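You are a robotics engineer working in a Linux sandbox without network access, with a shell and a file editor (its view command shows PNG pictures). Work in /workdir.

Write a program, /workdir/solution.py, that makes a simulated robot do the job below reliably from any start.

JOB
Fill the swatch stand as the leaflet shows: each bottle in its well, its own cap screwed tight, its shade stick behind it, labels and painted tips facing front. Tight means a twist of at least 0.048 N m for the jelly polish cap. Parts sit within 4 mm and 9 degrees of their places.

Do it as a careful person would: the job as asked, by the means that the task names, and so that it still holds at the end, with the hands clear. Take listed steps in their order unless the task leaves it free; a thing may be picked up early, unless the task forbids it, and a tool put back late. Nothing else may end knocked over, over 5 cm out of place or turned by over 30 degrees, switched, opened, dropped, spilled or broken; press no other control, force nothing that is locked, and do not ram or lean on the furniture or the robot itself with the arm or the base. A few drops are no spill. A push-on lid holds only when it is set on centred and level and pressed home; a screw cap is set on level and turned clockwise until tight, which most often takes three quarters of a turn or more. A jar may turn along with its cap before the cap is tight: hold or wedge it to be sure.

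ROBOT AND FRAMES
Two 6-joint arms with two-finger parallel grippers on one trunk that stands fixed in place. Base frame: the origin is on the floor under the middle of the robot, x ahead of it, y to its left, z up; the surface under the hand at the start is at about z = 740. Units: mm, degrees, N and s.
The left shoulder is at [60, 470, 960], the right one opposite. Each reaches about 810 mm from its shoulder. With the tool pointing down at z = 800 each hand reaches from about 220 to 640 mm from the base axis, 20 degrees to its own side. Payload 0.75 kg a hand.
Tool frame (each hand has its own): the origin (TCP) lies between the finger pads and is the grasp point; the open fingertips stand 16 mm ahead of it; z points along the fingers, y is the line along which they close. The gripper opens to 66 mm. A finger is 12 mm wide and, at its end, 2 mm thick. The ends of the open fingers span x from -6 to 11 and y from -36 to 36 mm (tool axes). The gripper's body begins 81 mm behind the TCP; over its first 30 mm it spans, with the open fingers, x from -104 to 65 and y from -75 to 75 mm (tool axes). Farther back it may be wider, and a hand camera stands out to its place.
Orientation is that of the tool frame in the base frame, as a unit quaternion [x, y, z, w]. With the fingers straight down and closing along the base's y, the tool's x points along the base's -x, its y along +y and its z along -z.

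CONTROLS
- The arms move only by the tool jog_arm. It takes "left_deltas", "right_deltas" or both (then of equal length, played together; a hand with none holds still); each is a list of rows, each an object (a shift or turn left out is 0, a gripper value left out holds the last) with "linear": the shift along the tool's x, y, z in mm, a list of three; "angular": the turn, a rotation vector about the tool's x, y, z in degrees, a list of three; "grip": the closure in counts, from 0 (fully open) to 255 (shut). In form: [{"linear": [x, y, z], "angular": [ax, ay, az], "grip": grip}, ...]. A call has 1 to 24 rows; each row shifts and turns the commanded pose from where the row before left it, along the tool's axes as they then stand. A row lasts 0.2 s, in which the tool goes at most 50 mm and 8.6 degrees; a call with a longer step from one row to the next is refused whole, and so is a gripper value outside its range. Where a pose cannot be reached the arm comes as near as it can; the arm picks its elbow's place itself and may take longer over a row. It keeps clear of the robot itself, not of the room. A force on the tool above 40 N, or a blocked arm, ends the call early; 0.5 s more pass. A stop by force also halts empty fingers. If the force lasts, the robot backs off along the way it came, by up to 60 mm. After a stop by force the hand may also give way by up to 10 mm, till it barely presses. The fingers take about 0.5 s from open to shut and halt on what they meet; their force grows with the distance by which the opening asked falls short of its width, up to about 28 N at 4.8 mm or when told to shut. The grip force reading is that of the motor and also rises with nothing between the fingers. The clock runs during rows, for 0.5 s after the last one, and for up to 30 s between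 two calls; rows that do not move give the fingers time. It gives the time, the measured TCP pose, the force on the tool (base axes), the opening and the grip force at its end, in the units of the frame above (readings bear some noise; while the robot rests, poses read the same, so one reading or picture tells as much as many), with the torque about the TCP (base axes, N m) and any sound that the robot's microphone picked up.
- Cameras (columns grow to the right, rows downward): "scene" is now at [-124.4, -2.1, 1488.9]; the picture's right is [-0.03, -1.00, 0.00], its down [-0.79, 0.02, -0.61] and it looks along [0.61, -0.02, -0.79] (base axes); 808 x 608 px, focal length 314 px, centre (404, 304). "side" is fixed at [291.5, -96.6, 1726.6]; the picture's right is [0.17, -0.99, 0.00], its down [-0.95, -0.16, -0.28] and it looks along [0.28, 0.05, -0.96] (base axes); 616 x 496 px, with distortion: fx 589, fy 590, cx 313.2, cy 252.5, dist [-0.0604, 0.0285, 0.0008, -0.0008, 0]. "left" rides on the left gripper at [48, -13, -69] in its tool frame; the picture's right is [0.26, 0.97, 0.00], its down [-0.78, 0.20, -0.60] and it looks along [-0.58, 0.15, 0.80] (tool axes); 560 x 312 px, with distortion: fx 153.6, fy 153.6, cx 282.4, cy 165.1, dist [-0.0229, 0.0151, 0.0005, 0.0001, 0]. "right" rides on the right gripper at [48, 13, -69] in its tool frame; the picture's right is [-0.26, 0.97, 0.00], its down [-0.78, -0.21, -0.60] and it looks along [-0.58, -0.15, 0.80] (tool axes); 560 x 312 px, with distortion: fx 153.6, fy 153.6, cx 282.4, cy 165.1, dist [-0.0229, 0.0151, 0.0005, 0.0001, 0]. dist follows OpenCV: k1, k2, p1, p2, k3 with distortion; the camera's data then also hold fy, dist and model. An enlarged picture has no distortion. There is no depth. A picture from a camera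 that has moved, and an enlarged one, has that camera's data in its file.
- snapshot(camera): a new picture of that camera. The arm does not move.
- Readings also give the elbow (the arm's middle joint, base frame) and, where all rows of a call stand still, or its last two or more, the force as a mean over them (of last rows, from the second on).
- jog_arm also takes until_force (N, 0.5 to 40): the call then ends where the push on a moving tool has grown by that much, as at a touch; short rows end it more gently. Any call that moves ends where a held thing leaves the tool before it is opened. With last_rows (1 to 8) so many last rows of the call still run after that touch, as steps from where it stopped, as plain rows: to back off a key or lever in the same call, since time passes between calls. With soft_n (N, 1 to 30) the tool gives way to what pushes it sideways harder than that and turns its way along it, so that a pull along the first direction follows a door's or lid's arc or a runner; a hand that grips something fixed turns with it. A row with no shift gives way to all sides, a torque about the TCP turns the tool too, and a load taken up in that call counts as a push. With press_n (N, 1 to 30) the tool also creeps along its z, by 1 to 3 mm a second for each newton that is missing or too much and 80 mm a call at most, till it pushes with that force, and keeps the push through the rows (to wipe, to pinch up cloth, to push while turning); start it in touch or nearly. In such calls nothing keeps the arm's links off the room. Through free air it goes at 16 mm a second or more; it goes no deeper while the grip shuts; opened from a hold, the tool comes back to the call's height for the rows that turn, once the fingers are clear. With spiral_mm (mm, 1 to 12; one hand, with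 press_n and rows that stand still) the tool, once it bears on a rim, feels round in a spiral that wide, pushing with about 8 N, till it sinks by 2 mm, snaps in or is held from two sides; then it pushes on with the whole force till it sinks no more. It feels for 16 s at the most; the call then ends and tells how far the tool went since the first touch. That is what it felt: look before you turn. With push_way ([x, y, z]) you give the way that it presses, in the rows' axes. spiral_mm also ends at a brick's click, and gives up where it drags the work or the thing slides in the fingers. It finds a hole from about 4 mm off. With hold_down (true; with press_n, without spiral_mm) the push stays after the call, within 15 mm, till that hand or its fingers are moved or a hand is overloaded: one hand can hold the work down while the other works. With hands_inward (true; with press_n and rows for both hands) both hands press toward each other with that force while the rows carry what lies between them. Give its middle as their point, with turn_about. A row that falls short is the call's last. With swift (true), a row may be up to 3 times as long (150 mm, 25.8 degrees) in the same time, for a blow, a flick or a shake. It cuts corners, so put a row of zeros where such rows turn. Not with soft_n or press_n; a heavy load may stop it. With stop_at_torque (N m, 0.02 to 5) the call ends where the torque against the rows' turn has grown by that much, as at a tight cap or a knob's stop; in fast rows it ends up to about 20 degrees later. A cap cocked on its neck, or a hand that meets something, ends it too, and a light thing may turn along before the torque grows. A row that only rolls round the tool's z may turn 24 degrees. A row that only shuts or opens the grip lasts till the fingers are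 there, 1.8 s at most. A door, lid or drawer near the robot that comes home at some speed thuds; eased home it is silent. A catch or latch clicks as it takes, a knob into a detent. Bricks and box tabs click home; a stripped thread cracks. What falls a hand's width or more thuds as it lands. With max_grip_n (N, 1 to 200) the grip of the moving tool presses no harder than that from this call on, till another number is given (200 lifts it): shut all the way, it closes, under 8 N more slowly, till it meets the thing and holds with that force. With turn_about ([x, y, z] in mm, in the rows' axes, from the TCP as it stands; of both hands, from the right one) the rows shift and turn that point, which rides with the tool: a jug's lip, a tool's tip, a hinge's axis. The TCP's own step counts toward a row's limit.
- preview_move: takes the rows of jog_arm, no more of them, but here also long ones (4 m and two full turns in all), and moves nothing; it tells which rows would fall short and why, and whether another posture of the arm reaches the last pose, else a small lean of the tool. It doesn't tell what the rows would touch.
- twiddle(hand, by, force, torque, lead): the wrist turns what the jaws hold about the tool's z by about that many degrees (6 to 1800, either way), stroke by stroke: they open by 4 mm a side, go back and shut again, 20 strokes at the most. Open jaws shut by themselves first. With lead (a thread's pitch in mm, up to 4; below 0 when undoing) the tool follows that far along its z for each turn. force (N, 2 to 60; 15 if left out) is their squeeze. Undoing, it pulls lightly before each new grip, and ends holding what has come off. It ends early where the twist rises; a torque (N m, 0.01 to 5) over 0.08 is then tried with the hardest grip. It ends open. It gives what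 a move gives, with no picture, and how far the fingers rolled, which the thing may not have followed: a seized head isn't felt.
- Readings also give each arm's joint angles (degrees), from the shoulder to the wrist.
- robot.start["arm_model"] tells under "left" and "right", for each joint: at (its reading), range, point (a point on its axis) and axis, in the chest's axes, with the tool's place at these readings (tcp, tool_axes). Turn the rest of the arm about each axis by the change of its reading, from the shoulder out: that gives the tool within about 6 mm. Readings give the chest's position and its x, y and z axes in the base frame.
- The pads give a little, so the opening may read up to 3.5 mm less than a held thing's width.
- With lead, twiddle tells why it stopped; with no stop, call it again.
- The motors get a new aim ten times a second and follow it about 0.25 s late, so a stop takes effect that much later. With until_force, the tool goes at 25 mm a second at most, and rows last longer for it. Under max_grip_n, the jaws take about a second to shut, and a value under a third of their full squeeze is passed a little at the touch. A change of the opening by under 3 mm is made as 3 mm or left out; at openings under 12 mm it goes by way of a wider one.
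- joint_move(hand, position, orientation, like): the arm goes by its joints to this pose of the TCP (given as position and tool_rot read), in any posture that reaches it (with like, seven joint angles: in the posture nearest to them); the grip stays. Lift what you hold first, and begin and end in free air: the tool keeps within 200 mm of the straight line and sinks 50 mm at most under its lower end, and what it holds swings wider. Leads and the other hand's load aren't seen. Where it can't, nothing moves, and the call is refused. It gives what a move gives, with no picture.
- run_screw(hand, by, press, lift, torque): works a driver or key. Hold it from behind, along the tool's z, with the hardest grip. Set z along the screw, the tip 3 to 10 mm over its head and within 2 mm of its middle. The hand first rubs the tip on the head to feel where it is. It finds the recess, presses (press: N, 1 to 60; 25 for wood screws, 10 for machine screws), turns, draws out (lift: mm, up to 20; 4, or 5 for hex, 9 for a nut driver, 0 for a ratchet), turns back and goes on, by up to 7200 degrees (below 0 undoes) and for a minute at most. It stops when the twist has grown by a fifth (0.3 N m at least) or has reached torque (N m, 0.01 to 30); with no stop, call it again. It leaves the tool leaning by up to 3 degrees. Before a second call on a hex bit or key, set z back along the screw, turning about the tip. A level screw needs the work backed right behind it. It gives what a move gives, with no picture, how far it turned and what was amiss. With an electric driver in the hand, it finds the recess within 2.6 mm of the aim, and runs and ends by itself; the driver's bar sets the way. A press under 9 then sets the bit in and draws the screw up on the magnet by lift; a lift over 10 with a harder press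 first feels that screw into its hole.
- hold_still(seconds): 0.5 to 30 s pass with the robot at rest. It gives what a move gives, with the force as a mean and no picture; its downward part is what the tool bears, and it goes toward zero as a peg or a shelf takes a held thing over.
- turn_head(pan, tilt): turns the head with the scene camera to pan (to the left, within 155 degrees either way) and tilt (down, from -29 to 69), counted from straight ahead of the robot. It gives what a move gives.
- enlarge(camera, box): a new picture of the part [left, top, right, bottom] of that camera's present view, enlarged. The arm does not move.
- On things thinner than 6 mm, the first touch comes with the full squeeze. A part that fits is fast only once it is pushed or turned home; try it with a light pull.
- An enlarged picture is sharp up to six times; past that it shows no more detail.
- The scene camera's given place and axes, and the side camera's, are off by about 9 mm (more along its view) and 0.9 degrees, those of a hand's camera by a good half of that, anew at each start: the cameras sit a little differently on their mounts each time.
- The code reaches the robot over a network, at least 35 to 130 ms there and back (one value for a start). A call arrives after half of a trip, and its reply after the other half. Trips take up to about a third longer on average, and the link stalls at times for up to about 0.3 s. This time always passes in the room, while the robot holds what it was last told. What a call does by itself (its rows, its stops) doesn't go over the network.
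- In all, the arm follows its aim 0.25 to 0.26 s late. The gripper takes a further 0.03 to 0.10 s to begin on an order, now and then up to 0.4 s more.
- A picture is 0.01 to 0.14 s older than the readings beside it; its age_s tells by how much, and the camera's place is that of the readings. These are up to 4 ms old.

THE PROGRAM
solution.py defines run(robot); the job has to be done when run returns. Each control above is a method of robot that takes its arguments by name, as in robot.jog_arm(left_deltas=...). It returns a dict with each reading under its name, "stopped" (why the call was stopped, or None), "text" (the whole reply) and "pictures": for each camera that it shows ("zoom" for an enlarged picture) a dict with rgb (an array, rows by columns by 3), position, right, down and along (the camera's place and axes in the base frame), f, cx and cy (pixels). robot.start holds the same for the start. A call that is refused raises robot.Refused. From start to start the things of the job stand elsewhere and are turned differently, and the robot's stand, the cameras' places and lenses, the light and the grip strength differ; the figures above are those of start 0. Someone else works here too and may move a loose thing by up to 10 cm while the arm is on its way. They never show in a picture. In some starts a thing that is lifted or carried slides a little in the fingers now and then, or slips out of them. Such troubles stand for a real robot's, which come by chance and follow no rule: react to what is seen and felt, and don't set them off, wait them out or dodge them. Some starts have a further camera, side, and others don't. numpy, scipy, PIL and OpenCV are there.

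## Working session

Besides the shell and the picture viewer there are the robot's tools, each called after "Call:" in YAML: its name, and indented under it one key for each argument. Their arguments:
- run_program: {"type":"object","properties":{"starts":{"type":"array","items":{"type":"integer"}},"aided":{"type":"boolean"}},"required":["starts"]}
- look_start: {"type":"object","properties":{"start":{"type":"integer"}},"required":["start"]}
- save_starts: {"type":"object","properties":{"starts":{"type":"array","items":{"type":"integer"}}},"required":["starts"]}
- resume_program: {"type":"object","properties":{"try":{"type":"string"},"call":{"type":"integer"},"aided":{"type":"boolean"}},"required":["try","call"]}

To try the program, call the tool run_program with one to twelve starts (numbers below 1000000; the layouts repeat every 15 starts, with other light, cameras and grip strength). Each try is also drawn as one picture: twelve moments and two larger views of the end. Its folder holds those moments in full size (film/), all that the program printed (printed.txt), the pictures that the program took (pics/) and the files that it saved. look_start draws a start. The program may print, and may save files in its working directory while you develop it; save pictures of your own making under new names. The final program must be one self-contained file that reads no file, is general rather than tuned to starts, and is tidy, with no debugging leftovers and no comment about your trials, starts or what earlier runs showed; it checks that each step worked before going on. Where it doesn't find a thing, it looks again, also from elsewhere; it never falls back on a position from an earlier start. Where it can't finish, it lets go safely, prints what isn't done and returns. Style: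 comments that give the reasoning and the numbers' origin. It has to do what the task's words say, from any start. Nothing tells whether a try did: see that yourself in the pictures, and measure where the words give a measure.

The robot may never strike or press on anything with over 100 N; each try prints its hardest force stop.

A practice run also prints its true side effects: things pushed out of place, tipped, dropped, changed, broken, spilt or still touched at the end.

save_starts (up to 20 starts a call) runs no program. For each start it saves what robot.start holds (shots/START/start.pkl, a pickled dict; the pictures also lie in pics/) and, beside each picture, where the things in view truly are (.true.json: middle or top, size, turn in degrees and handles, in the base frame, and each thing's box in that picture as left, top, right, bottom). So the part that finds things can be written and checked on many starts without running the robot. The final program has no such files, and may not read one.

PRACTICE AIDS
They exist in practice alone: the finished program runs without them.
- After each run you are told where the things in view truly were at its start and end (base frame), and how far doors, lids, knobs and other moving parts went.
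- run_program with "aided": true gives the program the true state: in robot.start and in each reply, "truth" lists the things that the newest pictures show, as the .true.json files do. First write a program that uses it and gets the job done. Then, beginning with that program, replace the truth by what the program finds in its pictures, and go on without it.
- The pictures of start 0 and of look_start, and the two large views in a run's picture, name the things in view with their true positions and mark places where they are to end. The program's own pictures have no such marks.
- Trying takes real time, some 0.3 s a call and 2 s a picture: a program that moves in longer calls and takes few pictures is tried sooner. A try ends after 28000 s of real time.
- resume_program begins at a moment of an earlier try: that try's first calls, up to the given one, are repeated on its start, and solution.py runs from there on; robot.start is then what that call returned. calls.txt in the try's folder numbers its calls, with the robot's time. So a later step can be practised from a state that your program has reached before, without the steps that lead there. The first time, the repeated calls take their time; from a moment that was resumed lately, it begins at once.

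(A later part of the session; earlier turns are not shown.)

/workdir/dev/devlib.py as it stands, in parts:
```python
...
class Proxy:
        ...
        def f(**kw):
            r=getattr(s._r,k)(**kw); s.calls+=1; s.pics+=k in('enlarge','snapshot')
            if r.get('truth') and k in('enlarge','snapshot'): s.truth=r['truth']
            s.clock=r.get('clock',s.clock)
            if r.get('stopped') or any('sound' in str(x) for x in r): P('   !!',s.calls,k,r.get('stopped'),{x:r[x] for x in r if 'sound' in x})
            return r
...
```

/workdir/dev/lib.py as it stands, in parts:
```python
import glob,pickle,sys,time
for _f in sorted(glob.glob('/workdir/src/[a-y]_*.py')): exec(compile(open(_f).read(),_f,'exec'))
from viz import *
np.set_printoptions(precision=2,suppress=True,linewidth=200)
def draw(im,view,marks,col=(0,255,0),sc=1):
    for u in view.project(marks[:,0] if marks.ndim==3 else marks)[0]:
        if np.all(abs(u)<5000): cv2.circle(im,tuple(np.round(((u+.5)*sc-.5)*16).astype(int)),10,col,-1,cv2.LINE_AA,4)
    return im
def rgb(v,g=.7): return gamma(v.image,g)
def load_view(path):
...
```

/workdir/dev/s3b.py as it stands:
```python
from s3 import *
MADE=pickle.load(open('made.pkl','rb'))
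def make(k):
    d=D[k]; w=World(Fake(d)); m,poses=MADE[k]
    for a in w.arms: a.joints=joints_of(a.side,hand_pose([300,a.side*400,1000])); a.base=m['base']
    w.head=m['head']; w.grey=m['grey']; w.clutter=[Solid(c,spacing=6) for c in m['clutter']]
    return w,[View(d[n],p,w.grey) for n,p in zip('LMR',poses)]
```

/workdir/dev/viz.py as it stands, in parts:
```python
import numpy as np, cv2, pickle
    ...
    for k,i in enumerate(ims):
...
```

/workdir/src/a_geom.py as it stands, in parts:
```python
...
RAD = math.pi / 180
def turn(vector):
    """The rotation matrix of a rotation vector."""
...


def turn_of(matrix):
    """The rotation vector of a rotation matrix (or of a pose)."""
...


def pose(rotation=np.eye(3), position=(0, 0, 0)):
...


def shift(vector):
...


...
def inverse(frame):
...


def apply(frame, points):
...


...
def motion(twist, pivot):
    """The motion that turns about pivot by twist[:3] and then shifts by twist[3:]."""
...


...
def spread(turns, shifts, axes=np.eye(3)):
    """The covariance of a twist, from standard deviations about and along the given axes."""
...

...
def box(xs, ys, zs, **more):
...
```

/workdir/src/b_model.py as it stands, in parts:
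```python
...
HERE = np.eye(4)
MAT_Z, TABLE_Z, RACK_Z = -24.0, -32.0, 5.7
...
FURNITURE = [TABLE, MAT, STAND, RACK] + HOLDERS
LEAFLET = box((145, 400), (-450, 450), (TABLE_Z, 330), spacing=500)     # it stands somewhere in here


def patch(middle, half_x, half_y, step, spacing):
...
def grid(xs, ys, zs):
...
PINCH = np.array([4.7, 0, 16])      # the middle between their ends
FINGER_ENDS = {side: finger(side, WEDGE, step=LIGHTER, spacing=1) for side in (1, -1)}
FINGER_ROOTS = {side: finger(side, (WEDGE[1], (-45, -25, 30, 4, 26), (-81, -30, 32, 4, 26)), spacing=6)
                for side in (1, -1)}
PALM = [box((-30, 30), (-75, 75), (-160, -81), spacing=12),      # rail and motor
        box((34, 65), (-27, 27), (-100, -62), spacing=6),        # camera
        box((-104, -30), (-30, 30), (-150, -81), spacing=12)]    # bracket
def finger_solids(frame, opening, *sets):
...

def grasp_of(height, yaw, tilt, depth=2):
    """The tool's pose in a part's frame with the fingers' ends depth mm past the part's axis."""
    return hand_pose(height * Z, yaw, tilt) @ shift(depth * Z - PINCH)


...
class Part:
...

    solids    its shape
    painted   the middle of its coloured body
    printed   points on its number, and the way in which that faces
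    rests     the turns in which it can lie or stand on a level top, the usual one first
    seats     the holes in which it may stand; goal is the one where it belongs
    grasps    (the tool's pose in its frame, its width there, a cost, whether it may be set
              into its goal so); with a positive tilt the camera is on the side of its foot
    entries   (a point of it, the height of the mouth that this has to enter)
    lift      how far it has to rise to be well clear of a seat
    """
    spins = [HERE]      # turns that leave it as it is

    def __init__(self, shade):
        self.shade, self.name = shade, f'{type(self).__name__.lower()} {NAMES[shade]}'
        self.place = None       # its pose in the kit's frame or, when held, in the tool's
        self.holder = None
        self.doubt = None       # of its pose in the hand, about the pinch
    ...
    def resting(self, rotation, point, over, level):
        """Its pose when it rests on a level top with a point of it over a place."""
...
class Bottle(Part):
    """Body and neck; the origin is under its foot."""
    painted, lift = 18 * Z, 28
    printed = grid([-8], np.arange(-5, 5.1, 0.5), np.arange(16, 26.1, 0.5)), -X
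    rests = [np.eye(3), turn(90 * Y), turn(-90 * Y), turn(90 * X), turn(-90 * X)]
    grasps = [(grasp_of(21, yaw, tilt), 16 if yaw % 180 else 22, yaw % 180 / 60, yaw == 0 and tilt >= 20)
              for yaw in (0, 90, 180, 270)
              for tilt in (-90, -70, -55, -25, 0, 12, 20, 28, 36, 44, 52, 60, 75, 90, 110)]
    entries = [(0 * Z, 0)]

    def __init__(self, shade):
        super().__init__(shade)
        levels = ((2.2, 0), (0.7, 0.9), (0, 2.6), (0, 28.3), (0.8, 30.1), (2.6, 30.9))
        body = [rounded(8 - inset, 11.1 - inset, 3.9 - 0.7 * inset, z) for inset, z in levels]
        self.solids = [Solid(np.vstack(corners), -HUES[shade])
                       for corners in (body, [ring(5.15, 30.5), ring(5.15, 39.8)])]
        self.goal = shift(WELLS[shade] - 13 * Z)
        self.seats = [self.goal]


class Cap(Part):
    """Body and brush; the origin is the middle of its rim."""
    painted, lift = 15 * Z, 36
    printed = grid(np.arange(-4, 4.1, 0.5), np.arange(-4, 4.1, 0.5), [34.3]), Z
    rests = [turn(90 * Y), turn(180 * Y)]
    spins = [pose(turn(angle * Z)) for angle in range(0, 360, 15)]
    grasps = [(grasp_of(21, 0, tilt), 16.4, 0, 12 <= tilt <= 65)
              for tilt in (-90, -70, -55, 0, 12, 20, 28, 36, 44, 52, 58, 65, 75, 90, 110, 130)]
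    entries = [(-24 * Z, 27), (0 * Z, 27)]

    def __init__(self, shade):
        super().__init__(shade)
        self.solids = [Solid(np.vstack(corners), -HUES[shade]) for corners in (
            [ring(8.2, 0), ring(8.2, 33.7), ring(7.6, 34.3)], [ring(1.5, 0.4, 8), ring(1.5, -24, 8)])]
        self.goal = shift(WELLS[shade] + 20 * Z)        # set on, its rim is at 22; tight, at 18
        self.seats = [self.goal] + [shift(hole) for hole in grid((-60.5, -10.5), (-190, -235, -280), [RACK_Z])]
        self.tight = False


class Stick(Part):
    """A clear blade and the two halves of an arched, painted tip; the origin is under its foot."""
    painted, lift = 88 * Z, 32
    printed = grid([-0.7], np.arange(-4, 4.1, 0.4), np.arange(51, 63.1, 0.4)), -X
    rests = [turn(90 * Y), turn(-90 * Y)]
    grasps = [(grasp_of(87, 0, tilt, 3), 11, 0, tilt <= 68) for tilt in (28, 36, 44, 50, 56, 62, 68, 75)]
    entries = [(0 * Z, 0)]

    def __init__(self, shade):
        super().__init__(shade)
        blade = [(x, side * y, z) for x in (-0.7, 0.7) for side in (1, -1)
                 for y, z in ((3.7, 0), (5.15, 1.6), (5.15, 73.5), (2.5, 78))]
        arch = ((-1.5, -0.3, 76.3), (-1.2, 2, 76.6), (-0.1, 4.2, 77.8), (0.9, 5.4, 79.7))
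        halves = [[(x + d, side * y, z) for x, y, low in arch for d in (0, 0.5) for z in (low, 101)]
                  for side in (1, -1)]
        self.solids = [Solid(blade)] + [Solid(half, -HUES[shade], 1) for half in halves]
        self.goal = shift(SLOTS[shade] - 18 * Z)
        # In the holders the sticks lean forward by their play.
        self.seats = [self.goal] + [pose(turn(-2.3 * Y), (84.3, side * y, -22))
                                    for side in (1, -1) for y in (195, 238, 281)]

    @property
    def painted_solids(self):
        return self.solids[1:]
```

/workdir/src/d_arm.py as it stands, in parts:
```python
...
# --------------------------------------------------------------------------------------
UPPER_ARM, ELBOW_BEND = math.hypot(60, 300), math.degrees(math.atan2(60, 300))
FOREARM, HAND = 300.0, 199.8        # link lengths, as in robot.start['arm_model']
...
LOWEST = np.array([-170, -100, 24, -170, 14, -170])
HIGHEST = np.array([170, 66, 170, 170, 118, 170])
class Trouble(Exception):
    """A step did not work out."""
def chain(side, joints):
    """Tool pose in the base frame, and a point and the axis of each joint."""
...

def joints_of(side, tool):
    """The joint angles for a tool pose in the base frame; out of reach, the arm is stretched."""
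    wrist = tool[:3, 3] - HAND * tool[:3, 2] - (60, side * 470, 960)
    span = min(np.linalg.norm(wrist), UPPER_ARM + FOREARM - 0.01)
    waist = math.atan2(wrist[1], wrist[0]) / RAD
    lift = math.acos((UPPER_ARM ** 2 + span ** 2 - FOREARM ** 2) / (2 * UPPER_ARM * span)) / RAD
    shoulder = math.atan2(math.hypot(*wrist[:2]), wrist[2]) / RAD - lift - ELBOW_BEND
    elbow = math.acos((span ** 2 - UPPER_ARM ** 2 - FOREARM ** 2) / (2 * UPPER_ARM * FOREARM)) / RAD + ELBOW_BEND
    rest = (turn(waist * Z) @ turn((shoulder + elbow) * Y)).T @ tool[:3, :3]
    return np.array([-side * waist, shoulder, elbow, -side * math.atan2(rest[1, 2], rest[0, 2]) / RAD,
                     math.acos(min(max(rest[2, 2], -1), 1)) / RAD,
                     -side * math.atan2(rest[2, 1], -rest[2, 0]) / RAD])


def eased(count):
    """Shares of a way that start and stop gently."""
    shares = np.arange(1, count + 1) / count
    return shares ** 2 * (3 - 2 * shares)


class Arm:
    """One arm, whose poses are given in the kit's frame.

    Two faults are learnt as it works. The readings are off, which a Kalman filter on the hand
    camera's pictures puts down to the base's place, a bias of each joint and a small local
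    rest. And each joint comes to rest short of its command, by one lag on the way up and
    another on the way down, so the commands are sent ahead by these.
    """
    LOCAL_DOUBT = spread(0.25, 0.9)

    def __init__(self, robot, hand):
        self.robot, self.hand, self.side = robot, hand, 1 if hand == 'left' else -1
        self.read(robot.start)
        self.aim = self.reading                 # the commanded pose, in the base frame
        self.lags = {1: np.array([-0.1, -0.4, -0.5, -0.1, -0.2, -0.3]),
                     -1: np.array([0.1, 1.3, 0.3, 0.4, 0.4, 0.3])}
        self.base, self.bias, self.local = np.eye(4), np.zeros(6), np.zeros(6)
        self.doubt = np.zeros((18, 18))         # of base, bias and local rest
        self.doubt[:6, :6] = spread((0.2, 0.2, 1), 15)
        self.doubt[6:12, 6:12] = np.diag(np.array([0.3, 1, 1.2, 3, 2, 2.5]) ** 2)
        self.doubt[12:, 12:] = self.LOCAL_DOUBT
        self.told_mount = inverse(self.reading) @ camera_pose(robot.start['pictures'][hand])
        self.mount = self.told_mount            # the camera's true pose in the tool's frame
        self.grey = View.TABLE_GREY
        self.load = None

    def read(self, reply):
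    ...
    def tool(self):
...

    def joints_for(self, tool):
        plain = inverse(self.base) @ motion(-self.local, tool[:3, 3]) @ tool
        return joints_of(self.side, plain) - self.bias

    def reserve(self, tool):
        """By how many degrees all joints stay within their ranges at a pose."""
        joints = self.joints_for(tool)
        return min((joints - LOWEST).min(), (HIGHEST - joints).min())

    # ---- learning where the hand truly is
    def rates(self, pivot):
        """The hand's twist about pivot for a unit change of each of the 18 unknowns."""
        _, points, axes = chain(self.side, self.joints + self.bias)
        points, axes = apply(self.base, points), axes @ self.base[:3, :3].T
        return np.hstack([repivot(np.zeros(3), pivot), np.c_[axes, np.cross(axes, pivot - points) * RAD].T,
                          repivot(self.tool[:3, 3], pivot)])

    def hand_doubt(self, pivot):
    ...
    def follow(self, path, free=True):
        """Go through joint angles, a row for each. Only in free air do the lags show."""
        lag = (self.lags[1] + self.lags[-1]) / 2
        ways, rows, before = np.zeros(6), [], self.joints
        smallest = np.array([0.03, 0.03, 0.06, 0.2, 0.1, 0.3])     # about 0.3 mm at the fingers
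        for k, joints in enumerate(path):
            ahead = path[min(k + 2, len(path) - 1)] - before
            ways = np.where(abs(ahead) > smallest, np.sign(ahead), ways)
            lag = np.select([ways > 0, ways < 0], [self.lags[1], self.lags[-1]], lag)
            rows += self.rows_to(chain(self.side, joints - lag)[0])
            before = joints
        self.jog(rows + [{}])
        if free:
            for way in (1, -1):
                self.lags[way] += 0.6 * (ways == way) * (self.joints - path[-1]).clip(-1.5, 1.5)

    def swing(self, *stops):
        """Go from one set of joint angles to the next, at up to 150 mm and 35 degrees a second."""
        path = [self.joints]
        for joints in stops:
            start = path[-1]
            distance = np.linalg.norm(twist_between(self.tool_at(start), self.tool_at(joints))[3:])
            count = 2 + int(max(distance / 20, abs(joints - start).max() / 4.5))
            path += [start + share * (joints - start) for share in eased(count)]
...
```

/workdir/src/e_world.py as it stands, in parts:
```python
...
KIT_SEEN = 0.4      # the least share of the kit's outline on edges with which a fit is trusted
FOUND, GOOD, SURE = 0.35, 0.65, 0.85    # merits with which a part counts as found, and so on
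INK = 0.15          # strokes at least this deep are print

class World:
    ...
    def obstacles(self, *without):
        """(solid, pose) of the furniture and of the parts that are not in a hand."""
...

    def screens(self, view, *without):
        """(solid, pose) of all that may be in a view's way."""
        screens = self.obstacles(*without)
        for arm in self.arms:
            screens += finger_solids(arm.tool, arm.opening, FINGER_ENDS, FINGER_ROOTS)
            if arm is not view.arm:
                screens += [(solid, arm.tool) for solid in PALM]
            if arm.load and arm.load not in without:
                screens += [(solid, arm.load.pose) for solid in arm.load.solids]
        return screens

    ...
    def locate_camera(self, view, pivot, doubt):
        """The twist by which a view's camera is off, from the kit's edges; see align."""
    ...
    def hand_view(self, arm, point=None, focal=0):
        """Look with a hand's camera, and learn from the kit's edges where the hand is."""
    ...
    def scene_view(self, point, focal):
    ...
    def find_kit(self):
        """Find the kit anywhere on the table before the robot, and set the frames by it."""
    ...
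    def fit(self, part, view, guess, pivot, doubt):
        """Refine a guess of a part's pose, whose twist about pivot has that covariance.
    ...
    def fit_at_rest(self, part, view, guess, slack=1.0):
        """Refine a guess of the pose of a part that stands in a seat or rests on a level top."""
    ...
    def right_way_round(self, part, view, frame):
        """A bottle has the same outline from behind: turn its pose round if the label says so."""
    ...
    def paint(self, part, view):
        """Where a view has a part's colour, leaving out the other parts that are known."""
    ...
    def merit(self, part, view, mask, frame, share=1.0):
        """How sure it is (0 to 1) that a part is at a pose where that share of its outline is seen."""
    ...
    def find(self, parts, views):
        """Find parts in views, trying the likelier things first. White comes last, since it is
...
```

```bash
cd /workdir; cat dev/ctl0.py | sed -n 1,38p; ls runs/00[79]_start2 runs/008_start2| head -40; tail -18 runs/009_start2/out.txt | cut -c1-200; grep -h "stroke" runs/013_start2/out.txt | cut -c1-170
```

```text
class Arm:
    def __init__(s,robot,hand):
        s.robot=robot; s.hand=hand
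        s.c=np.array([0,.3,-.3,.2,.25,0]); s.h=np.array([.2,.7,.55,.5,.3,.5]); s.grip=0
    def read(s,r):
        s.r=r; s.T=rpose(r,s.hand); s.q=ik(s.hand,s.T); s.width=r[s.hand+'_gripper_width']
        if r['stopped']: print('STOP',r['stopped'])
    def reset(s,T):
        r=s.robot.joint_move(hand=s.hand,position=T[:3,3].tolist(),orientation=Rot.from_matrix(T[:3,:3]).as_quat().tolist())
        s.cmd=T; s.read(r)
    def send(s,Ts,rest=1,grip=None,**kw):
        rows=[]
        for T in Ts: rows+=rows_to(s.cmd,T,45,8); s.cmd=T
        rows+=[{} for _ in range(rest)]
        if grip is not None: rows[0]['grip']=grip
        for i in range(0,len(rows),24): r=s.robot.jog_arm(**{s.hand+'_deltas':rows[i:i+24]},**kw)
        s.read(r); return r
    def line(s,T,mm=25,deg=6):
        A=s.T; w=rotvec(A[:3,:3].T@T[:3,:3]); d=T[:3,3]-A[:3,3]
        n=int(math.ceil(1.5*max(np.linalg.norm(d)/mm,np.linalg.norm(w)/deg)))+2
        q=s.q; lag=s.q-ik(s.hand,s.cmd); Ts=[]
        for i in range(1,n+1):
            u=i/n; u=u*u*(3-2*u); qn=ik(s.hand,pose(A[:3,:3]@rotmat(w*u),A[:3,3]+u*d))
            k=np.clip(abs(qn-q)/.05,0,1); lag=lag+k*(s.c-np.sign(qn-q)*s.h-lag); q=qn
            Ts.append(fk(s.hand,q-lag))
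        s.send(Ts,2)
    def err(s,T): return np.r_[s.T[:3,3]-T[:3,3],rotvec(s.T[:3,:3]@T[:3,:3].T)]
    def settle(s,T,n=5,tol=0.3,verbose=False):
        qt=ik(s.hand,T)
        for it in range(n):
            e=s.err(T)
            if verbose: print('   ',it,e,'dq',qt-s.q,'lag',s.q-ik(s.hand,s.cmd))
            if np.linalg.norm(e[:3])<tol and np.linalg.norm(e[3:])<0.4: break
            qc=ik(s.hand,s.cmd); d=qt-s.q; sg=np.sign(d); lag=s.q-qc
            slack=np.maximum(0,(lag-(s.c-sg*s.h*.8))*sg)
            step=np.where(abs(d)>[.015,.015,.025,.1,.08,.15],d+sg*slack,0)
            s.send([fk(s.hand,qc+step*.7),fk(s.hand,qc+step)],1)
        return it
runs/007_start2:
calls.txt
film
film.png
log.pkl
pics
printed.txt
solution.py

runs/008_start2:
calls.txt
film
film.png
fing.pkl
log.pkl
pics
printed.txt
solution.py

runs/009_start2:
calls.txt
film
film.png
out.txt
pics
printed.txt
solution.py
1.0 0.7 1.7 1.1 1.1 0.6 0.5 0.7 [ 0.4 -0.5  0.4 -0.1 -0.2 -0.1] [-0.1 -0.3 -0.5 -0.1 -0.1 -0.1] [0.1 1.9 0.4 0.4 0.4 0.2]
joint_move
[-1.9 -0.2 -3.9  0.3  0.2 -0.1] 0.9 clock: 102.0
left_position: [520.2, 61.7, 899.8]
left_tool_r
   zero rows [-1.9 -0.1 -5.1  0.4  0.3 -0.1]
[ -2.2   0.  -17.1   1.1   0.9  -0.1] 0.8 
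[ -3.1   1.7 -19.2   1.4   1.3  -0.2] 0.9 
[ -0.4   2.4 -22.6   1.5   1.5  -0. ] 0.8 
   zero rows [ -0.6   2.5 -22.7   1.5   1.5  -0. ]
[ -1.2   2.8 -29.2   1.9   2.    0.1] 0.9 
[ -2.9   5.3 -25.3   1.7   1.8   0. ] 0.8 
[ -2.6   4.8 -24.7   1.8   1.7   0.1] 0.9 
   zero rows [ -2.4   4.4 -24.2   1.7   1.7   0. ]
[ -1.2   3.1 -23.2   1.7   1.7  -0.1] 0.8 
[ -3.6   1.7 -24.8   1.8   1.7   0.1] 0.9 
[ -0.7   3.5 -29.4   2.1   2.    0.1] 0.9 
   zero rows [ -1.4   3.3 -28.5   2.1   2.    0.1]
stroke 0 8 10.00 15.70 [-0.4 -0.4  0.4 -0.8  1.1  1.2] T [57. 53. 37.] tau6 -0.001 F [-4.6 -4.7  1.8] lag [  6.  12. -64.  29.  60. -82.]
stroke 1 8 8.90 15.70 [ 0.5 -0.2  0.4 -0.   0.6  1.3] T [ 63. -10.  33.] tau6 0.000 F [-2.8 -4.1  2.6] lag [ -5. -32.  23.  -7.  -8. -38.]
stroke 2 8 8.80 15.70 [0.3 0.1 0.2 0.6 0.3 0.5] T [ 83. -43.  43.] tau6 -0.002 F [-3.2 -4.8  1.6] lag [-10.   0. -31.  10.  46. -56.]
stroke 3 8 7.90 15.70 [ 0.3 -0.1  0.7  0.9  0.6  1.3] T [73. 10. 57.] tau6 -0.014 F [-3.3 -4.2  3. ] lag [ -12.  -15.  -17.    7.   20. -101.]
stroke 4 8 7.90 15.70 [0.  0.1 0.4 0.7 0.3 1.5] T [ 87. -23.  33.] tau6 0.010 F [-3.4 -4.1  1.8] lag [ -12.    3.  -68.   23.   76. -101.]
stroke 5 8 8.10 15.70 [ 0.1 -0.   0.5  0.9  0.1  0.8] T [73.  0. 47.] tau6 -0.006 F [-3.6 -4.8  2.2] lag [-13.  15. -80.  11.  79. -88.]
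stroke 6 8 8.30 15.70 [0.3 0.1 0.8 0.4 0.1 0.6] T [50. 27. 40.] tau6 -0.009 F [-3.5 -5.1  1.7] lag [ -20.   -0.  -48.   37.   51. -120.]
stroke 7 8 8.50 15.70 [-0.  -0.1  0.9  0.5  0.1  0.2] T [ 10. -40. 120.] tau6 -0.104 F [-2.6 -3.3  2. ] lag [ -15.    1.  -43.   22.   59. -126.]
stroke 8 8 8.30 15.70 [ 0.2 -0.1  0.9  0.3 -0.1  1.1] T [ 60. -20. 103.] tau6 -0.064 F [-4.1 -4.6  2.4] lag [ -29.  -24.  -12.   10.   31. -115.]
stroke 9 8 7.50 15.70 [-0.  -0.1  0.8 -0.   0.2  0.5] T [ 47. -27.  80.] tau6 -0.050 F [-3.7 -5.7  1.7] lag [-18. -14. -16. -14.  41. -93.]
stroke 10 8 8.70 15.70 [ 0.1  0.   0.9 -0.2  0.   0.5] T [ 70. -43.  83.] tau6 -0.044 F [-2.8 -4.6  1. ] lag [ -26.  -26.    5.   17.   25. -113.]
stroke 11 12 9.80 15.70 [ 0.   0.   0.6  0.2  0.  -0. ] T [ 63. -33. 123.] tau6 -0.081 F [-3.5 -5.6  1.1] lag [-24.   5. -42.   8.  62. -94.]
stroke 12 12 10.10 15.70 [-0.  -0.1  0.7 -0.6  0.3  1.1] T [ 83. -40. 123.] tau6 -0.072 F [-3.  -4.7  2. ] lag [ -9. -28. -11. -33.  51. -69.]
stroke 13 18 15.60 15.40 [-0.1 -0.2  1.2 -1.3  0.4 -0.2] T [ 63. -17. 157.] tau6 -0.109 F [-3.4 -5.   1.3] lag [ -12.  -45.   55.  -14.    5. -113.]
stroke 14 18 15.80 15.40 [-0.1 -0.2  1.1 -0.2  0.4  0.8] T [ 27.   0. 163.] tau6 -0.130 F [-2.8 -4.   2.2] lag [ -16.  -31.    9.  -20.   33. -102.]
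stroke 15 200 33.20 15.10 [-0.1 -0.3  1.1  0.2  0.3  0.3] T [ 43. -33. 257.] tau6 -0.207 F [-3.1 -5.4  1.7] lag [ -20.  -35.   28.  -17.    5. -128.]
stroke 16 200 33.30 15.10 [-0.1 -0.2  1.2  0.3  0.3  1.5] T [ 63. -60. 257.] tau6 -0.200 F [-2.8 -5.2  1.7] lag [ -24.  -42.    8.    3.   43. -151.]
```

```bash
cd /workdir; python - <<'E'
p='src/d_arm.py'; s=open(p).read()
a=s.index("def joints_of"); b=s.index("def eased")
s=s[:a]+'''def joints_of(side, tool):
    """The joint angles for tool poses in the base frame; out of reach, the arm is stretched."""
    x, y, z = np.moveaxis(tool[..., :3, 3] - HAND * tool[..., :3, 2] - (60, side * 470, 960), -1, 0)
    span = np.sqrt(x * x + y * y + z * z).clip(50, UPPER_ARM + FOREARM - 0.01)
    waist = np.arctan2(y, x)
    upper = np.arctan2(np.hypot(x, y), z) - np.arccos((UPPER_ARM ** 2 + span ** 2 - FOREARM ** 2) / (2 * UPPER_ARM * span))
    fore = upper + np.arccos((span ** 2 - UPPER_ARM ** 2 - FOREARM ** 2) / (2 * UPPER_ARM * FOREARM))
    # The tool's x and z axes as seen from the forearm give the wrist's three angles.
    ahead, aside, up = np.moveaxis(tool[..., :3, :3], (-2, -1), (0, 1))
    ahead, aside = np.cos(waist) * ahead + np.sin(waist) * aside, np.cos(waist) * aside - np.sin(waist) * ahead
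    across, along = np.cos(fore) * ahead - np.sin(fore) * up, np.sin(fore) * ahead + np.cos(fore) * up
    return np.stack([-side * waist, upper - ELBOW_BEND, fore - upper + ELBOW_BEND,
                     -side * np.arctan2(aside[2], across[2]), np.arccos(along[2].clip(-1, 1)),
                     -side * np.arctan2(along[1], -along[0])], -1) / RAD


'''+s[b:]
s=s.replace("UPPER_ARM, ELBOW_BEND = math.hypot(60, 300), math.degrees(math.atan2(60, 300))","UPPER_ARM, ELBOW_BEND = math.hypot(60, 300), math.atan2(60, 300)")
a=s.index("    def joints_for"); b=s.index("    # ---- learning where")
s=s[:a]+'''    def joints_for(self, tool):
        plain = pose(turn(-self.local[:3])) @ tool
        plain[..., :3, 3] = tool[..., :3, 3] - self.local[3:]
        return joints_of(self.side, inverse(self.base) @ plain) - self.bias

    def reserve(self, tool):
        """By how many degrees all joints stay within their ranges at tool poses."""
        joints = self.joints_for(tool)
        return np.minimum(joints - LOWEST, HIGHEST - joints).min(-1)

'''+s[b:]
s=s.replace('''        self.lags = {1: np.array([-0.1, -0.4, -0.5, -0.1, -0.2, -0.3]),
                     -1: np.array([0.1, 1.3, 0.3, 0.4, 0.4, 0.3])}
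''','''        self.lags = {way: lag.copy() for way, lag in self.USUAL_LAGS.items()}
''')
s=s.replace('''    LOCAL_DOUBT = spread(0.25, 0.9)
''','''    LOCAL_DOUBT = spread(0.25, 0.9)
    USUAL_LAGS = {1: np.array([-0.1, -0.4, -0.5, -0.1, -0.2, -0.3]),
                  -1: np.array([0.1, 1.3, 0.3, 0.4, 0.4, 0.3])}
''')
s=s.replace('''                self.lags[way] += 0.6 * (ways == way) * (self.joints - path[-1]).clip(-1.5, 1.5)
''','''                self.lags[way] += 0.6 * (ways == way) * (self.joints - path[-1]).clip(-1.5, 1.5)
            # A drift beyond what friction explains means that the command is not where it is
            # thought to be, as after a stop.
            drift = sum(self.lags[way] - self.USUAL_LAGS[way] for way in (1, -1)) / 2
            excess = drift - drift.clip(-0.8, 0.8)
            if excess.any():
                self.aim = chain(self.side, joints_of(self.side, self.aim) + excess)[0]
                self.lags = {way: lag - excess for way, lag in self.lags.items()}
''')
open(p,'w').write(s)
E
cd dev; python - <<'E'
from lib import *
r=np.random.default_rng(0)
for side in (1,-1):
    Q=r.uniform(LOWEST,HIGHEST,(200,6)); Q[:,1]=r.uniform(-10,60,200); Q[:,2]=r.uniform(24,100,200); T=np.array([chain(side,q)[0] for q in Q]); print(abs(joints_of(side,T)-Q).max(),joints_of(side,T[0])-Q[0])
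t=time.time(); [joints_of(1,T[0]) for _ in range(1000)]; print(time.time()-t)
E
cat ../runs/014_start2/out.txt | grep -v "view\|^{" | cut -c1-190 | head -40
```

```text
3.907985046680551e-13 [ 0.  0. -0.  0. -0.  0.]
2.8421709430404007e-13 [ 0. -0.  0. -0. -0.  0.]
0.061490774154663086
scene 0.97 [ -0.6   0.1   0.5 -20.4   2.6   6.8]
right mount 1.00 [ 0.3 -1.4 -0.6  1.5  3.3  6.7]
PICK stick 03 Ice right reserve 5.51
  see 5 pre kit 1.00 [ 0.2  0.3  0.1  0.   0.8 -0.5] | part 0.76 [ 0.1  0.9  0.   0.8 -0.3  0.3] sd [0.2 1.2 2.  0.6 0.1 0.3] at [  84.6 -281.2  -21.8    0.1   -1.4    0. ]
  see 6 at kit 1.00 [ 0.   0.1 -0.   0.2  0.  -0.1] | part 0.63 [ 0.1 -0.1  0.  -0.2  0.1 -0. ] sd [0.2 0.7 1.  0.4 0.1 0.2] at [  84.4 -280.9  -21.8    0.3   -1.5    0. ]
  err [ 0.4 -0.5  0.1  0.2 -0.4 -0.1]
  shut 9.90 33.60 [ 0.4 -0.5 -0.   0.2 -1.1 -0.2]
  see 7 shut kit 1.00 [-0.   0.1 -0.   0.1 -0.2 -0. ] | part 0.62 [ 0.7 -0.8  0.1 -0.8 -0.7  0.6] sd [0.3 2.1 1.5 0.9 0.1 0.4] at [  84.1 -280.9  -22.     1.    -2.2   -0. ]
  see 8 lifted kit 1.00 [ 0.2 -0.1  0.1  1.1  0.7  0.3] | part 0.70 [-0.2 -0.3  0.1 -0.8 -0.   0.3] sd [0.1 0.6 1.3 0.8 0.1 0.4] at [  83.6 -280.6    8.8    0.7   -2.3    0.3]
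  see 9 over kit 0.95 [-0.4 -0.1  0.5  1.   1.  -0.5] | part 0.73 [-0.1 -1.4  0.   0.3 -0.   0.3] sd [0.2 0.6 0.5 0.6 0.1 0.3] at [45.3 19.8 11.3 -1.5 -1.   0.4]
  see 10 hover kit 0.95 [-0.1  0.   0.1  0.  -0.  -0.5] | part 0.72 [ 0.4 -0.2  0.  -0.3  0.2  0. ] sd [0.1 0.5 0.5 0.6 0.1 0.2] at [44.2 21.9 -0.1  0.2  0.1 -1. ]
  see 11 hover kit 0.95 [-0.  -0.   0.   0.1 -0.1 -0. ] | part 0.71 [ 0.   0.7  0.  -0.4 -0.1  0.1] sd [0.2 1.1 0.5 0.6 0.1 0.3] at [42.8 22.8 -1.  -0.3  1.  -0.1]
  see 12 hover kit 0.96 [-0.  -0.   0.   0.1 -0.2 -0.2] | part 0.69 [-0.2 -0.4  0.  -0.1 -0.1  0.2] sd [0.1 0.5 0.5 0.6 0.1 0.3] at [45.  23.1  1.5 -0.1 -0.4  0.3]
  push 1 [ 0.2 -0.4 -0.1  2.6 -0.5  2.8] [-4.4, -5.1, 2.9]
  push 4 [ 0.1 -0.6 -0.   2.7 -0.2  2.8] [-1.7, -1.9, 5.0]
  see 14 in kit 0.97 [-0.  -0.   0.   0.1 -0.1  0.2] | part 0.72 [-0.   0.4  0.  -0.1  0.   0.1] sd [0.1 0.5 0.5 0.6 0.1 0.3] at [46.5 22.9  2.1  0.1 -0.3 -0.1]
  see 16 hover kit 0.96 [-0.   0.   0.1 -0.1  0.  -0.3] | part 0.69 [-0.2  0.1  0.  -0.2 -0.1  0.2] sd [0.1 0.5 0.5 0.6 0.1 0.3] at [44.  22.5  1.2 -0.1  0.  -0.1]
  see 17 hover kit 0.95 [-0.  -0.   0.   0.1 -0.1  0.1] | part 0.71 [-0.  -0.1  0.  -0.2  0.   0.1] sd [0.1 0.5 0.5 0.6 0.1 0.3] at [44.1 22.6  1.3 -0.  -0.1 -0.2]
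  see 18 hover kit 0.96 [-0.  -0.  -0.   0.  -0.  -0.1] | part 0.71 [-0.   0.   0.  -0.1  0.   0.1] sd [0.1 0.5 0.5 0.6 0.1 0.3] at [44.1 22.7  1.5 -0.1 -0.2 -0.2]
  push 1 [ 0.1 -0.1 -0.   0.5  0.3  1.9] [-5.0, -4.5, 3.5]
  push 4 [-0.   0.  -0.  -0.2  0.2 -5.8] [1.0, 1.8, 0.8]
  see 20 in kit 0.94 [-0.   0.   0.  -0.2 -0.1 -0.3] | part 0.69 [-0.2  0.9  0.  -0.2 -0.1 -0.2] sd [0.2 1.1 0.5 0.6 0.1 0.3] at [42.9 22.8 -7.1 -0.2  1.  -0.1]
  push 10 [ -0.2   0.3   0.1  -1.2   0.2 -13.1] [1.9, 0.5, 1.8]
  push 14 [ -0.1   0.3  -0.   -1.3  -0.4 -15.2] [-1.5, -0.8, 3.9]
  push 18 [ -0.3   0.2   0.   -0.9  -0.4 -15.3] [-3.3, -3.3, 4.4]
  push 22 [ -0.1  -0.2   0.2   1.    0.4 -15.5] [-3.6, 0.6, 6.9]
  see 22 left kit 0.91 [-0.  -0.   0.1 -0.   0.1  0. ] | part 0.65 [-0.1  0.8  0.1 -0.4 -0.5 -0.7] sd [0.3 1.3 1.5 0.6 0.1 0.5] at [ 44.5  22.9 -16.2  -0.2   0.6   0.4]
PICK stick 06 Reef right reserve 16.40
  see 23 pre kit 0.93 [ 0.2 -0.1 -0.   2.1  1.  -1.6] | part 0.59 [ 0.  -0.4 -0.  -0.3 -0.3 -0.1] sd [0.2 1.  2.  0.5 0.1 0.4] at [  84.8 -238.3  -22.     0.    -2.7   -0. ]
  see 24 at kit 0.93 [-0.   0.  -0.   0.7  0.3 -0.5] | part 0.63 [ 0.1 -0.  -0.   0.1  0.   0. ] sd [0.2 0.6 1.  0.3 0.1 0.2] at [  84.9 -238.2  -22.     0.1   -2.7   -0. ]
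  err [ 0.1  0.3 -0.5  0.  -0.2  1.1]
  shut 9.90 33.00 [ 0.1  0.3  0.1 -0.1  0.6  0.6]
  see 25 shut kit 0.91 [-0.   0.  -0.   0.2  0.1 -0. ] | part 0.55 [-0.6 -0.6 -0.1  0.6  0.5  0.2] sd [0.3 2.  1.5 0.8 0.1 0.9] at [  85.5 -238.3  -22.3   -0.5   -3.1   -0.3]
  see 26 lifted kit 0.83 [ 0.1 -0.   0.   0.2  0.4 -0.2] | part 0.68 [-0.2 -1.2 -0.   0.2 -0.   0.6] sd [0.2 0.5 1.4 0.8 0.1 0.8] at [  86.8 -238.    10.2   -0.5   -4.3   -0.5]
  see 27 over kit 0.92 [-0.2 -0.1 -0.   0.1  0.4  0.5] | part 0.68 [ 0.4  0.2  0.  -0.4  0.3 -0.3] sd [0.2 0.4 0.5 0.5 0.1 0.5] at [  45.1 -115.8   15.8    0.2   -0.1   -0.1]
  see 28 hover kit 0.89 [-0.1 -0.  -0.  -0.1  0.  -0.1] | part 0.74 [ 0.  -0.2  0.  -0.1 -0.   0. ] sd [0.2 0.3 0.5 0.5 0.1 0.4] at [  44.4 -115.3    1.     0.1   -0.3   -0. ]
  push 1 [-0.1 -0.4 -0.4  1.5 -0.5 -0.8] [-3.6, -2.2, 1.1]
  push 4 [-0.3  0.1 -0.4  0.5 -1.4 -5.3] [-2.1, 0.5, 0.7]
  see 30 in kit 0.87 [-0.  -0.   0.  -0.1 -0.  -0. ] | part 0.69 [ 0.6 -0.1  0.  -0.3  0.4 -0. ] sd [0.2 1.  0.5 0.5 0.1 0.5] at [  44.7 -115.5   -5.9    0.3   -0.1   -0.5]
  push 10 [  0.1   0.1  -0.6   0.6   0.3 -10.7] [-2.6, -2.0, -0.2]
```

```bash
cd /workdir; for r in 014_start2 014_start17; do grep -A1 "left kit\|push 22" runs/$r/out.txt | cut -c1-200; done
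```

```text
  push 22 [ -0.1  -0.2   0.2   1.    0.4 -15.5] [-3.6, 0.6, 6.9]
  see 22 left kit 0.91 [-0.  -0.   0.1 -0.   0.1  0. ] | part 0.65 [-0.1  0.8  0.1 -0.4 -0.5 -0.7] sd [0.3 1.3 1.5 0.6 0.1 0.5] at [ 44.5  22.9 -16.2  -0.2   0.6   0.4]
{'centre': [578.0, -26.0, 804.0], 'yaw': -90.0, 'tilt': 2, 'foot_top_z': [754.0, 854.0]}
--
  push 22 [  0.1  -0.7  -0.3   4.    1.  -15.8] [-2.0, 0.1, 9.5]
  see 32 left kit 0.87 [-0.  -0.   0.1  0.1  0.4 -0.6] | part 0.84 [-0.1 -0.1 -0.1 -1.6 -0.9 -5.9] sd [0.2 0.9 1.4 0.5 0.1 0.9] at [  47.3 -115.   -21.7   -0.    -0.9   -0.4]
{'centre': [575.0, -163.0, 804.0], 'yaw': -90.0, 'tilt': 1, 'foot_top_z': [754.0, 854.0]}
--
  push 22 [  0.   -0.3   0.1   0.8   0.8 -15.9] [-2.8, -1.2, 6.0]
  see 42 left kit 0.80 [-0.   0.   0.   0.4  0.2 -0. ] | part 0.70 [-0.4  0.3  0.2 -0.2 -0.6 -1.2] sd [0.2 1.2 1.4 0.5 0.1 0.6] at [ 45.  -23.1 -17.   -0.3   0.    0.2]
{'centre': [579.0, -71.0, 804.0], 'yaw': -90.0, 'tilt': 3, 'foot_top_z': [754.0, 854.0]}
  push 22 [  0.4  -0.5  -0.    1.1   1.3 -15.8] [-4.3, -2.9, 3.6]
  see 16 left kit 0.95 [-0.  -0.   0.  -0.3  0.1  0. ] | part 0.65 [-0.5  1.5 -0.1 -0.6  0.4  0.6] sd [0.2 1.3 1.5 0.5 0.1 0.4] at [ 43.7  24.1 -15.2  -0.2   1.   -0.1]
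{'centre': [580.0, -25.0, 804.0], 'yaw': -90.0, 'tilt': 3, 'foot_top_z': [754.0, 854.0]}
--
  push 22 [  0.2  -0.7   0.2   2.4   1.1 -17.6] [-2.6, -1.7, 8.0]
  see 27 left kit 0.83 [-0.  -0.  -0.  -0.   0.3 -0.4] | part 0.73 [-0.4  1.6  0.  -0.7 -0.8  0.9] sd [0.2 1.1 1.4 0.5 0.1 0.8] at [  44.7 -115.1  -16.7   -0.2    0.9    0.2]
{'centre': [579.0, -163.0, 804.0], 'yaw': -90.0, 'tilt': 2, 'foot_top_z': [754.0, 854.0]}
--
  push 22 [  0.2  -0.6   0.    1.7   1.6 -16.8] [0.3, 1.2, 7.2]
  see 42 left kit 0.79 [-0.  -0.   0.   0.3  0.3 -0.1] | part 0.67 [-0.8  0.5 -0.  -0.7 -0.6 -8. ] sd [0.3 1.3 1.5 0.5 0.1 0.7] at [ 45.1 -22.9 -24.8  -0.6  -0.1   0. ]
{'centre': [580.0, -71.0, 804.0], 'yaw': -90.0, 'tilt': 3, 'foot_top_z': [754.0, 854.0]}
```

```bash
cd /workdir; python - <<'E'
p='src/b_model.py'; s=open(p).read()
s=s.replace("for z in (low, 101)]","for z in (low, 100.5)]")
s=s.replace('''LEAFLET = box((145, 400), (-450, 450), (TABLE_Z, 330), spacing=500)     # it stands somewhere in here
''','''LEAFLET = box((145, 400), (-450, 450), (TABLE_Z, 330), spacing=500)     # it stands somewhere in here
PLATFORM = box((-300, 230), (-700, 700), (600, 850), spacing=500)       # the robot's, in the base frame
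''')
s=s.replace('''def grasp_of(''','''def hand_solids(frame, opening):
    return finger_solids(frame, opening, FINGER_ENDS, FINGER_ROOTS) + [(solid, frame) for solid in PALM]


def grasp_of(''')
s=s.replace('''    entries   (a point of it, the height of the mouth that this has to enter)
''','''    entries   (a point of it, the height of the mouth that this has to enter at its goal)
    stages    (pose, cost) of places where it can be put down for a new grip
''')
s=s.replace('''        self.seats = [self.goal]


class Cap''','''        self.seats = [self.goal]

    def stages(self, middle):
        return [(pose(turn(yaw * Z), (x, middle + y, z)), cost)
                for x, z, cost in ((-66, MAT_Z, 0), (-130, TABLE_Z, 0.6), (-180, TABLE_Z, 1))
                for y in (-120, -60, -30, 0, 30, 60, 120) for yaw in range(0, 360, 15)]


class Cap''')
s=s.replace('''        self.tight = False
''','''        self.tight = False

    def stages(self, middle):
        """It can only be laid on its side, where it may roll, so these are dear."""
        return [(self.resting(turn(yaw * Z) @ self.rests[0], self.painted, np.array([-170, middle + y]), TABLE_Z), 4)
                for y in (-150, 0, 150) for yaw in range(0, 360, 30)]
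''')
s=s.replace('''        return self.solids[1:]
''','''        return self.solids[1:]

    def stages(self, middle):
        """It is laid face up on the mat with its tip over the front edge, where the fingers
        can reach round the tip."""
        return [(pose(turn(yaw * Z) @ self.rests[0], (-95, middle + y, MAT_Z + 0.7)) @ shift(-72 * Z), 0)
                for y in range(-90, 91, 15) for yaw in (120, 130, 140, -140, -130, -120)]
''')
s=s.replace("grasps = [(grasp_of(21, yaw, tilt), 16 if yaw % 180 else 22, yaw % 180 / 60, yaw == 0 and tilt >= 20)","grasps = [(grasp_of(21, yaw, tilt), 16 if yaw % 180 else 22, yaw % 180 / 60 + abs(tilt - 36) / 60,\n               yaw == 0 and 20 <= tilt <= 60)")
s=s.replace("grasps = [(grasp_of(21, 0, tilt), 16.4, 0, 12 <= tilt <= 65)","grasps = [(grasp_of(21, 0, tilt), 16.4, abs(tilt - 32) / 60, 12 <= tilt <= 65)")
s=s.replace("grasps = [(grasp_of(87, 0, tilt, 3), 11, 0, tilt <= 68) for tilt in (28, 36, 44, 50, 56, 62, 68, 75)]","grasps = [(grasp_of(87, 0, tilt, 3), 11, abs(tilt - 40) / 40, tilt <= 68)\n              for tilt in (28, 36, 44, 50, 56, 62, 68, 75)]")
open(p,'w').write(s)

p='src/e_world.py'; s=open(p).read()
s=s.replace('''    def screens(self, view, *without):''','''    def fences(self):
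        """(solid, pose) of what else the hands have to keep off."""
        return [(solid, HERE) for solid in self.clutter + [LEAFLET]] + [(PLATFORM, self.arms[0].base)]

    def screens(self, view, *without):''')
s+='''
    def survey(self):
        """Find the kit and all loose parts with the head's camera; the arms must be parked.
        What is not on the mat or near it is looked for all round it."""
        self.find_kit()
        views, wanted = [], [part for part in self.parts if not part.holder]
        for places in (grid([20], (220, 0, -240), [0]), grid((-170, 20), (420, 150, -150, -420), [0])):
            for place in places:
                view = self.scene_view(place, 1600)
                twist, _ = self.locate_camera(view, place, spread(0.1, 0.7))
                if view.share > KIT_SEEN:
                    view.pose = motion(twist, place) @ view.pose
                views.append(view)
            self.find(wanted, views)
            wanted = [part for part in wanted if part.place is None]
            if not wanted:
                break

    def watch(self, part, arm, slack=1.0):
        """Look at a part at rest with a hand's camera, and correct its place."""
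        view = self.hand_view(arm, apply(part.place, part.painted), CLOSE)
        found, share = self.fit_at_rest(part, view, part.place, slack)
        if self.merit(part, view, self.paint(part, view), found, share) < FOUND:
            raise Trouble(f'{part.name} is not where it was thought to be')
        part.place = self.right_way_round(part, view, found)
        return view

    def watch_load(self, arm):
        """Look at what a hand holds, and correct its place in the hand. Earlier looks count on,
        since they may have shown what is now hidden, unless a slide fits clearly better."""
        part = arm.load
        view = self.hand_view(arm, apply(part.pose, part.painted * 0.3), CLOSE)
        axes = np.kron(np.eye(2), arm.tool[:3, :3])
        best = (0, None, None)
        for doubt, handicap in ((part.doubt + CREEP, 1), (SLID, 0.88), (9 * SLID, 0.8)):
            if best[0] < 0.8 * handicap:
                found, doubt, share = self.fit(part, view, part.pose, apply(arm.tool, PINCH), axes @ doubt @ axes.T)
                best = max(best, (share * handicap, found, doubt), key=lambda fit: fit[0])
        if best[0] < FOUND:
            raise Trouble(f'{part.name} does not show in the {arm.hand} hand')
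        part.place, part.doubt = inverse(arm.tool) @ best[1], axes.T @ best[2] @ axes
        return view
'''
s=s.replace('''INK = 0.15 ''','''CLOSE = 230         # the focal length at which a hand's camera shows a whole part and the stand
# Doubts of a part's place in the hand: just taken, from one look to the next, and after a slide.
# The pads leave it freest to turn about the line along which they close.
TAKEN, CREEP = spread((1.5, 3, 1.5), (1.5, 1, 1.5)), spread((0.25, 0.4, 0.25), 0.15)
SLID = spread((2, 7, 2), (3, 0.7, 3))
INK = 0.15 ''')
open(p,'w').write(s)
E
cat > src/f_plan.py <<'E'


# --------------------------------------------------------------------------------------
# Planning: which arm takes a part, how, and where it is handed on
# --------------------------------------------------------------------------------------
SLACK = 13          # how much wider than a part the fingers open
LEG = 4             # the cost of one more carry
HAND_CORNERS = np.vstack([apply(frame, solid.corners) for solid, frame in hand_solids(HERE, 30)])


def gap(movers, fixed, least=25):
    """The least distance between two lists of (solid, pose); below zero where they overlap."""
    middles = np.array([apply(frame, solid.middle) for solid, frame in fixed])
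    radii = np.array([solid.radius for solid, _ in fixed])
    for solid, frame in movers:
        apart = np.linalg.norm(middles - apply(frame, solid.middle), axis=1) - radii - solid.radius
        for k in np.flatnonzero(apart < least):
            other, relative = fixed[k][0], inverse(fixed[k][1]) @ frame
            distance = other.distance(apply(relative, solid.points)).min()
            if distance < least + 20:       # else no edge of the other can come nearer
                least = min(least, distance, solid.distance(apply(inverse(relative), other.points)).min())
    return least


def penalty(value, good, least):
    """A cost that grows as a value falls from good to least, and has no end below that."""
    return np.where(value < least, np.inf, 3 * (np.maximum(good - value, 0) / (good - least)) ** 2)


def next_step(world, part, regrip=False):
    """The first step of the cheapest way to bring a part to its goal.

    Neither arm reaches all wells, and a turned part can't go in as it is taken, so a way may lead
    over stages. Each step is (arm, the part's pose, the grasp, its width). It costs the more the
    nearer the arm comes to its joints' limits and the hand to other things; the latter is slow to
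    work out, so that is done only along the way that looks best. With regrip, a part that is
    held must first be put down.
    """
    arms, holder = world.arms, part.holder
    places = [(part.goal, 0)] + part.stages(world.arms[0].base[1, 3])
    grasps = list(part.grasps)
    if holder:
        grasps.append((inverse(part.place), holder.opening, 0, part.final_grip and not regrip))
    else:
        places.append((part.place, np.inf))
    frames = np.array([place for place, _ in places])[:, None] @ np.array(part.spins)
    tools = frames[:, :, None] @ np.array([grasp[0] for grasp in grasps])
    place_costs, grasp_costs = np.array([cost for _, cost in places]), np.array([grasp[2] for grasp in grasps])
    reserves = np.array([arm.reserve(tools) for arm in arms])       # arm, place, spin, grasp
    if holder:      # the grip as it has come out may use up a little of the joints' reserve
        reserves[..., -1] = np.where(reserves[..., -1] > -5, reserves[..., -1].clip(0), -1)
        grasp_costs[-1] = np.inf
    costs = penalty(reserves, 16, 0)
    costs[:, (tools[..., 2, :3] @ HAND_CORNERS.T).min(-1) + tools[..., 2, 3] < TABLE_Z] = np.inf
    costs[:, 0, :, [not grasp[3] for grasp in grasps]] = np.inf
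    others, checked = world.obstacles(part) + world.fences(), {}

    def crowding(place, spin, grasp):
        room = gap(hand_solids(tools[place, spin, grasp], grasps[grasp][1] + SLACK), others)
        if 0 < place_costs[place] + bool(place) < np.inf:       # a stage has to be free
            room = min(room, gap([(solid, frames[place, spin]) for solid in part.solids], others[2:]) - 3)
        return penalty(room, 10, -1 if holder and grasp == len(grasps) - 1 else 1)

    while True:
        least, values = costs.min(2), np.r_[0, np.full(len(places) - 1, np.inf)]
        for _ in range(3):
            setting = least + (values + place_costs)[:, None]
            taking = least + (setting.min(1) + grasp_costs + LEG)[:, None]
            values[1:] = taking.min((0, 2))[1:]
        steps, place = [], len(places) - 1
        while place and len(steps) < 8:
            if holder and not steps:
                arm, grasp = arms.index(holder), len(grasps) - 1
            else:
                arm, grasp = np.unravel_index(taking[:, place].argmin(), taking[:, place].shape)
                steps.append((arm, place, grasp))
            place = setting[arm, :, grasp].argmin()
            steps.append((arm, place, grasp))
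            if setting[arm, place, grasp] == np.inf or least[steps[0]] == np.inf:
                raise Trouble(f'there is no way to bring {part.name} to its place')
        steps = [(arm, (place, costs[arm, place, :, grasp].argmin(), grasp)) for arm, place, grasp in steps]
        fresh = {step for _, step in steps} - checked.keys()
        if not fresh:
            arm, (place, spin, grasp) = steps[0]
            return arms[arm], frames[place, spin], grasps[grasp], place == 0
        for step in fresh:
            checked[step] = crowding(*step)
            costs[(slice(None), *step)] += checked[step]
E
cd dev; cat > p1.py <<'E'
from s3b import *
for k in D if len(sys.argv)<2 else map(int,sys.argv[1:]):
    w,views=make(k); w.find(w.parts,views); out=[]; t0=time.time()
    for p in w.parts:
        s=p.name[0]+p.name.split()[1][1]+':'
        try:
          for leg in range(4):
            arm,T,g,fin=next_step(w,p); tool=T@g[0]
            p.place=inverse(g[0]); p.holder=arm; p.final_grip=g[3]; arm.opening=g[1]
            _,Q,g2,fin=next_step(w,p); p.holder=None; p.place=Q; tool2=Q@g2[0]
            tilt=lambda t:math.acos(-t[2,2])/RAD
            s+=' %s%.0f(%.0f,%.0f)'%(arm.hand[0].upper(),tilt(tool),arm.reserve(tool),arm.reserve(tool2))
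            if fin: break
            s+='@%.0f,%.0f,%.0f'%(*Q[:2,3],turn_of(Q)[2])
        except Trouble as e: s+=' FAIL'; p.holder=None; p.place=p.goal
        out.append(s)
    print(k,'%.0fs'%(time.time()-t0),' | '.join(out))
E
time python p1.py 100 101 103 113
```

```text
100 4s b1: L20(20,12) | b2: L20(17,14)@-66,172,30 L36(19,9) | b3: L12(15,11)@-66,82,75 R36(13,8) | b4: L28(13,15)@-66,52,90 R28(11,14) | b5: L28(20,15)@-66,52,90 R28(11,20) | b6: L36(14,15)@-130,-8,-30 R20(16,23) | c1: R44(22,9) | c2: R36(28,13) | c3: R28(18,16) | c4: R28(18,19) | c5: R28(19,20) | c6: R28(24,19) | s1: FAIL | s2: L46(15,10) | s3: R58(12,10) | s4: FAIL | s5: FAIL | s6: R30(16,25)
101 4s b1: L36(18,-3) | b2: L36(18,15)@-180,100,0 R36(16,4) | b3: L28(16,14)@-130,100,90 R36(17,12) | b4: L44(14,11)@-130,40,-30 R20(14,14) | b5: L36(12,15)@-180,70,-15 R20(17,19) | b6: L36(18,15)@-180,70,-15 R20(17,23) | c1: R44(17,11) | c2: R36(29,16) | c3: R28(22,17) | c4: R28(24,19) | c5: R28(25,16) | c6: R28(23,22) | s1: FAIL | s2: FAIL | s3: R58(9,14) | s4: FAIL | s5: FAIL | s6: R30(16,26)
103 2s b1: L36(11,6) | b2: FAIL | b3: L28(16,15)@-180,76,15 R52(14,0) | b4: L12(11,16)@-180,76,90 R44(17,8) | b5: L20(11,11)@-180,166,75 R44(8,15) | b6: L36(20,13)@-130,46,90 R36(14,19) | c1: R65(18,1) | c2: R44(18,6) | c3: R45(22,11) | c4: R36(24,16) | c5: R28(22,17) | c6: R28(19,23) | s1: FAIL | s2: FAIL | s3: FAIL | s4: FAIL | s5: FAIL | s6: R38(14,18)
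113 3s b1: L28(16,8) | b2: L12(19,11)@-66,180,30 L44(14,3) | b3: L20(21,15)@-130,120,30 R36(14,10) | b4: L44(14,14)@-130,30,-15 R28(15,15) | b5: L36(20,13)@-130,30,-15 R20(15,19) | b6: L36(14,13)@-130,30,-15 R20(15,24) | c1: R44(22,10) | c2: R36(29,15) | c3: R28(19,17) | c4: R39(3,16) | c5: R28(20,19) | c6: R27(25,19) | s1: FAIL | s2: L58(18,3) | s3: R58(11,12) | s4: FAIL | s5: FAIL | s6: R30(16,26)
real	0m28.942s
user	0m28.625s
sys	0m0.361s
```

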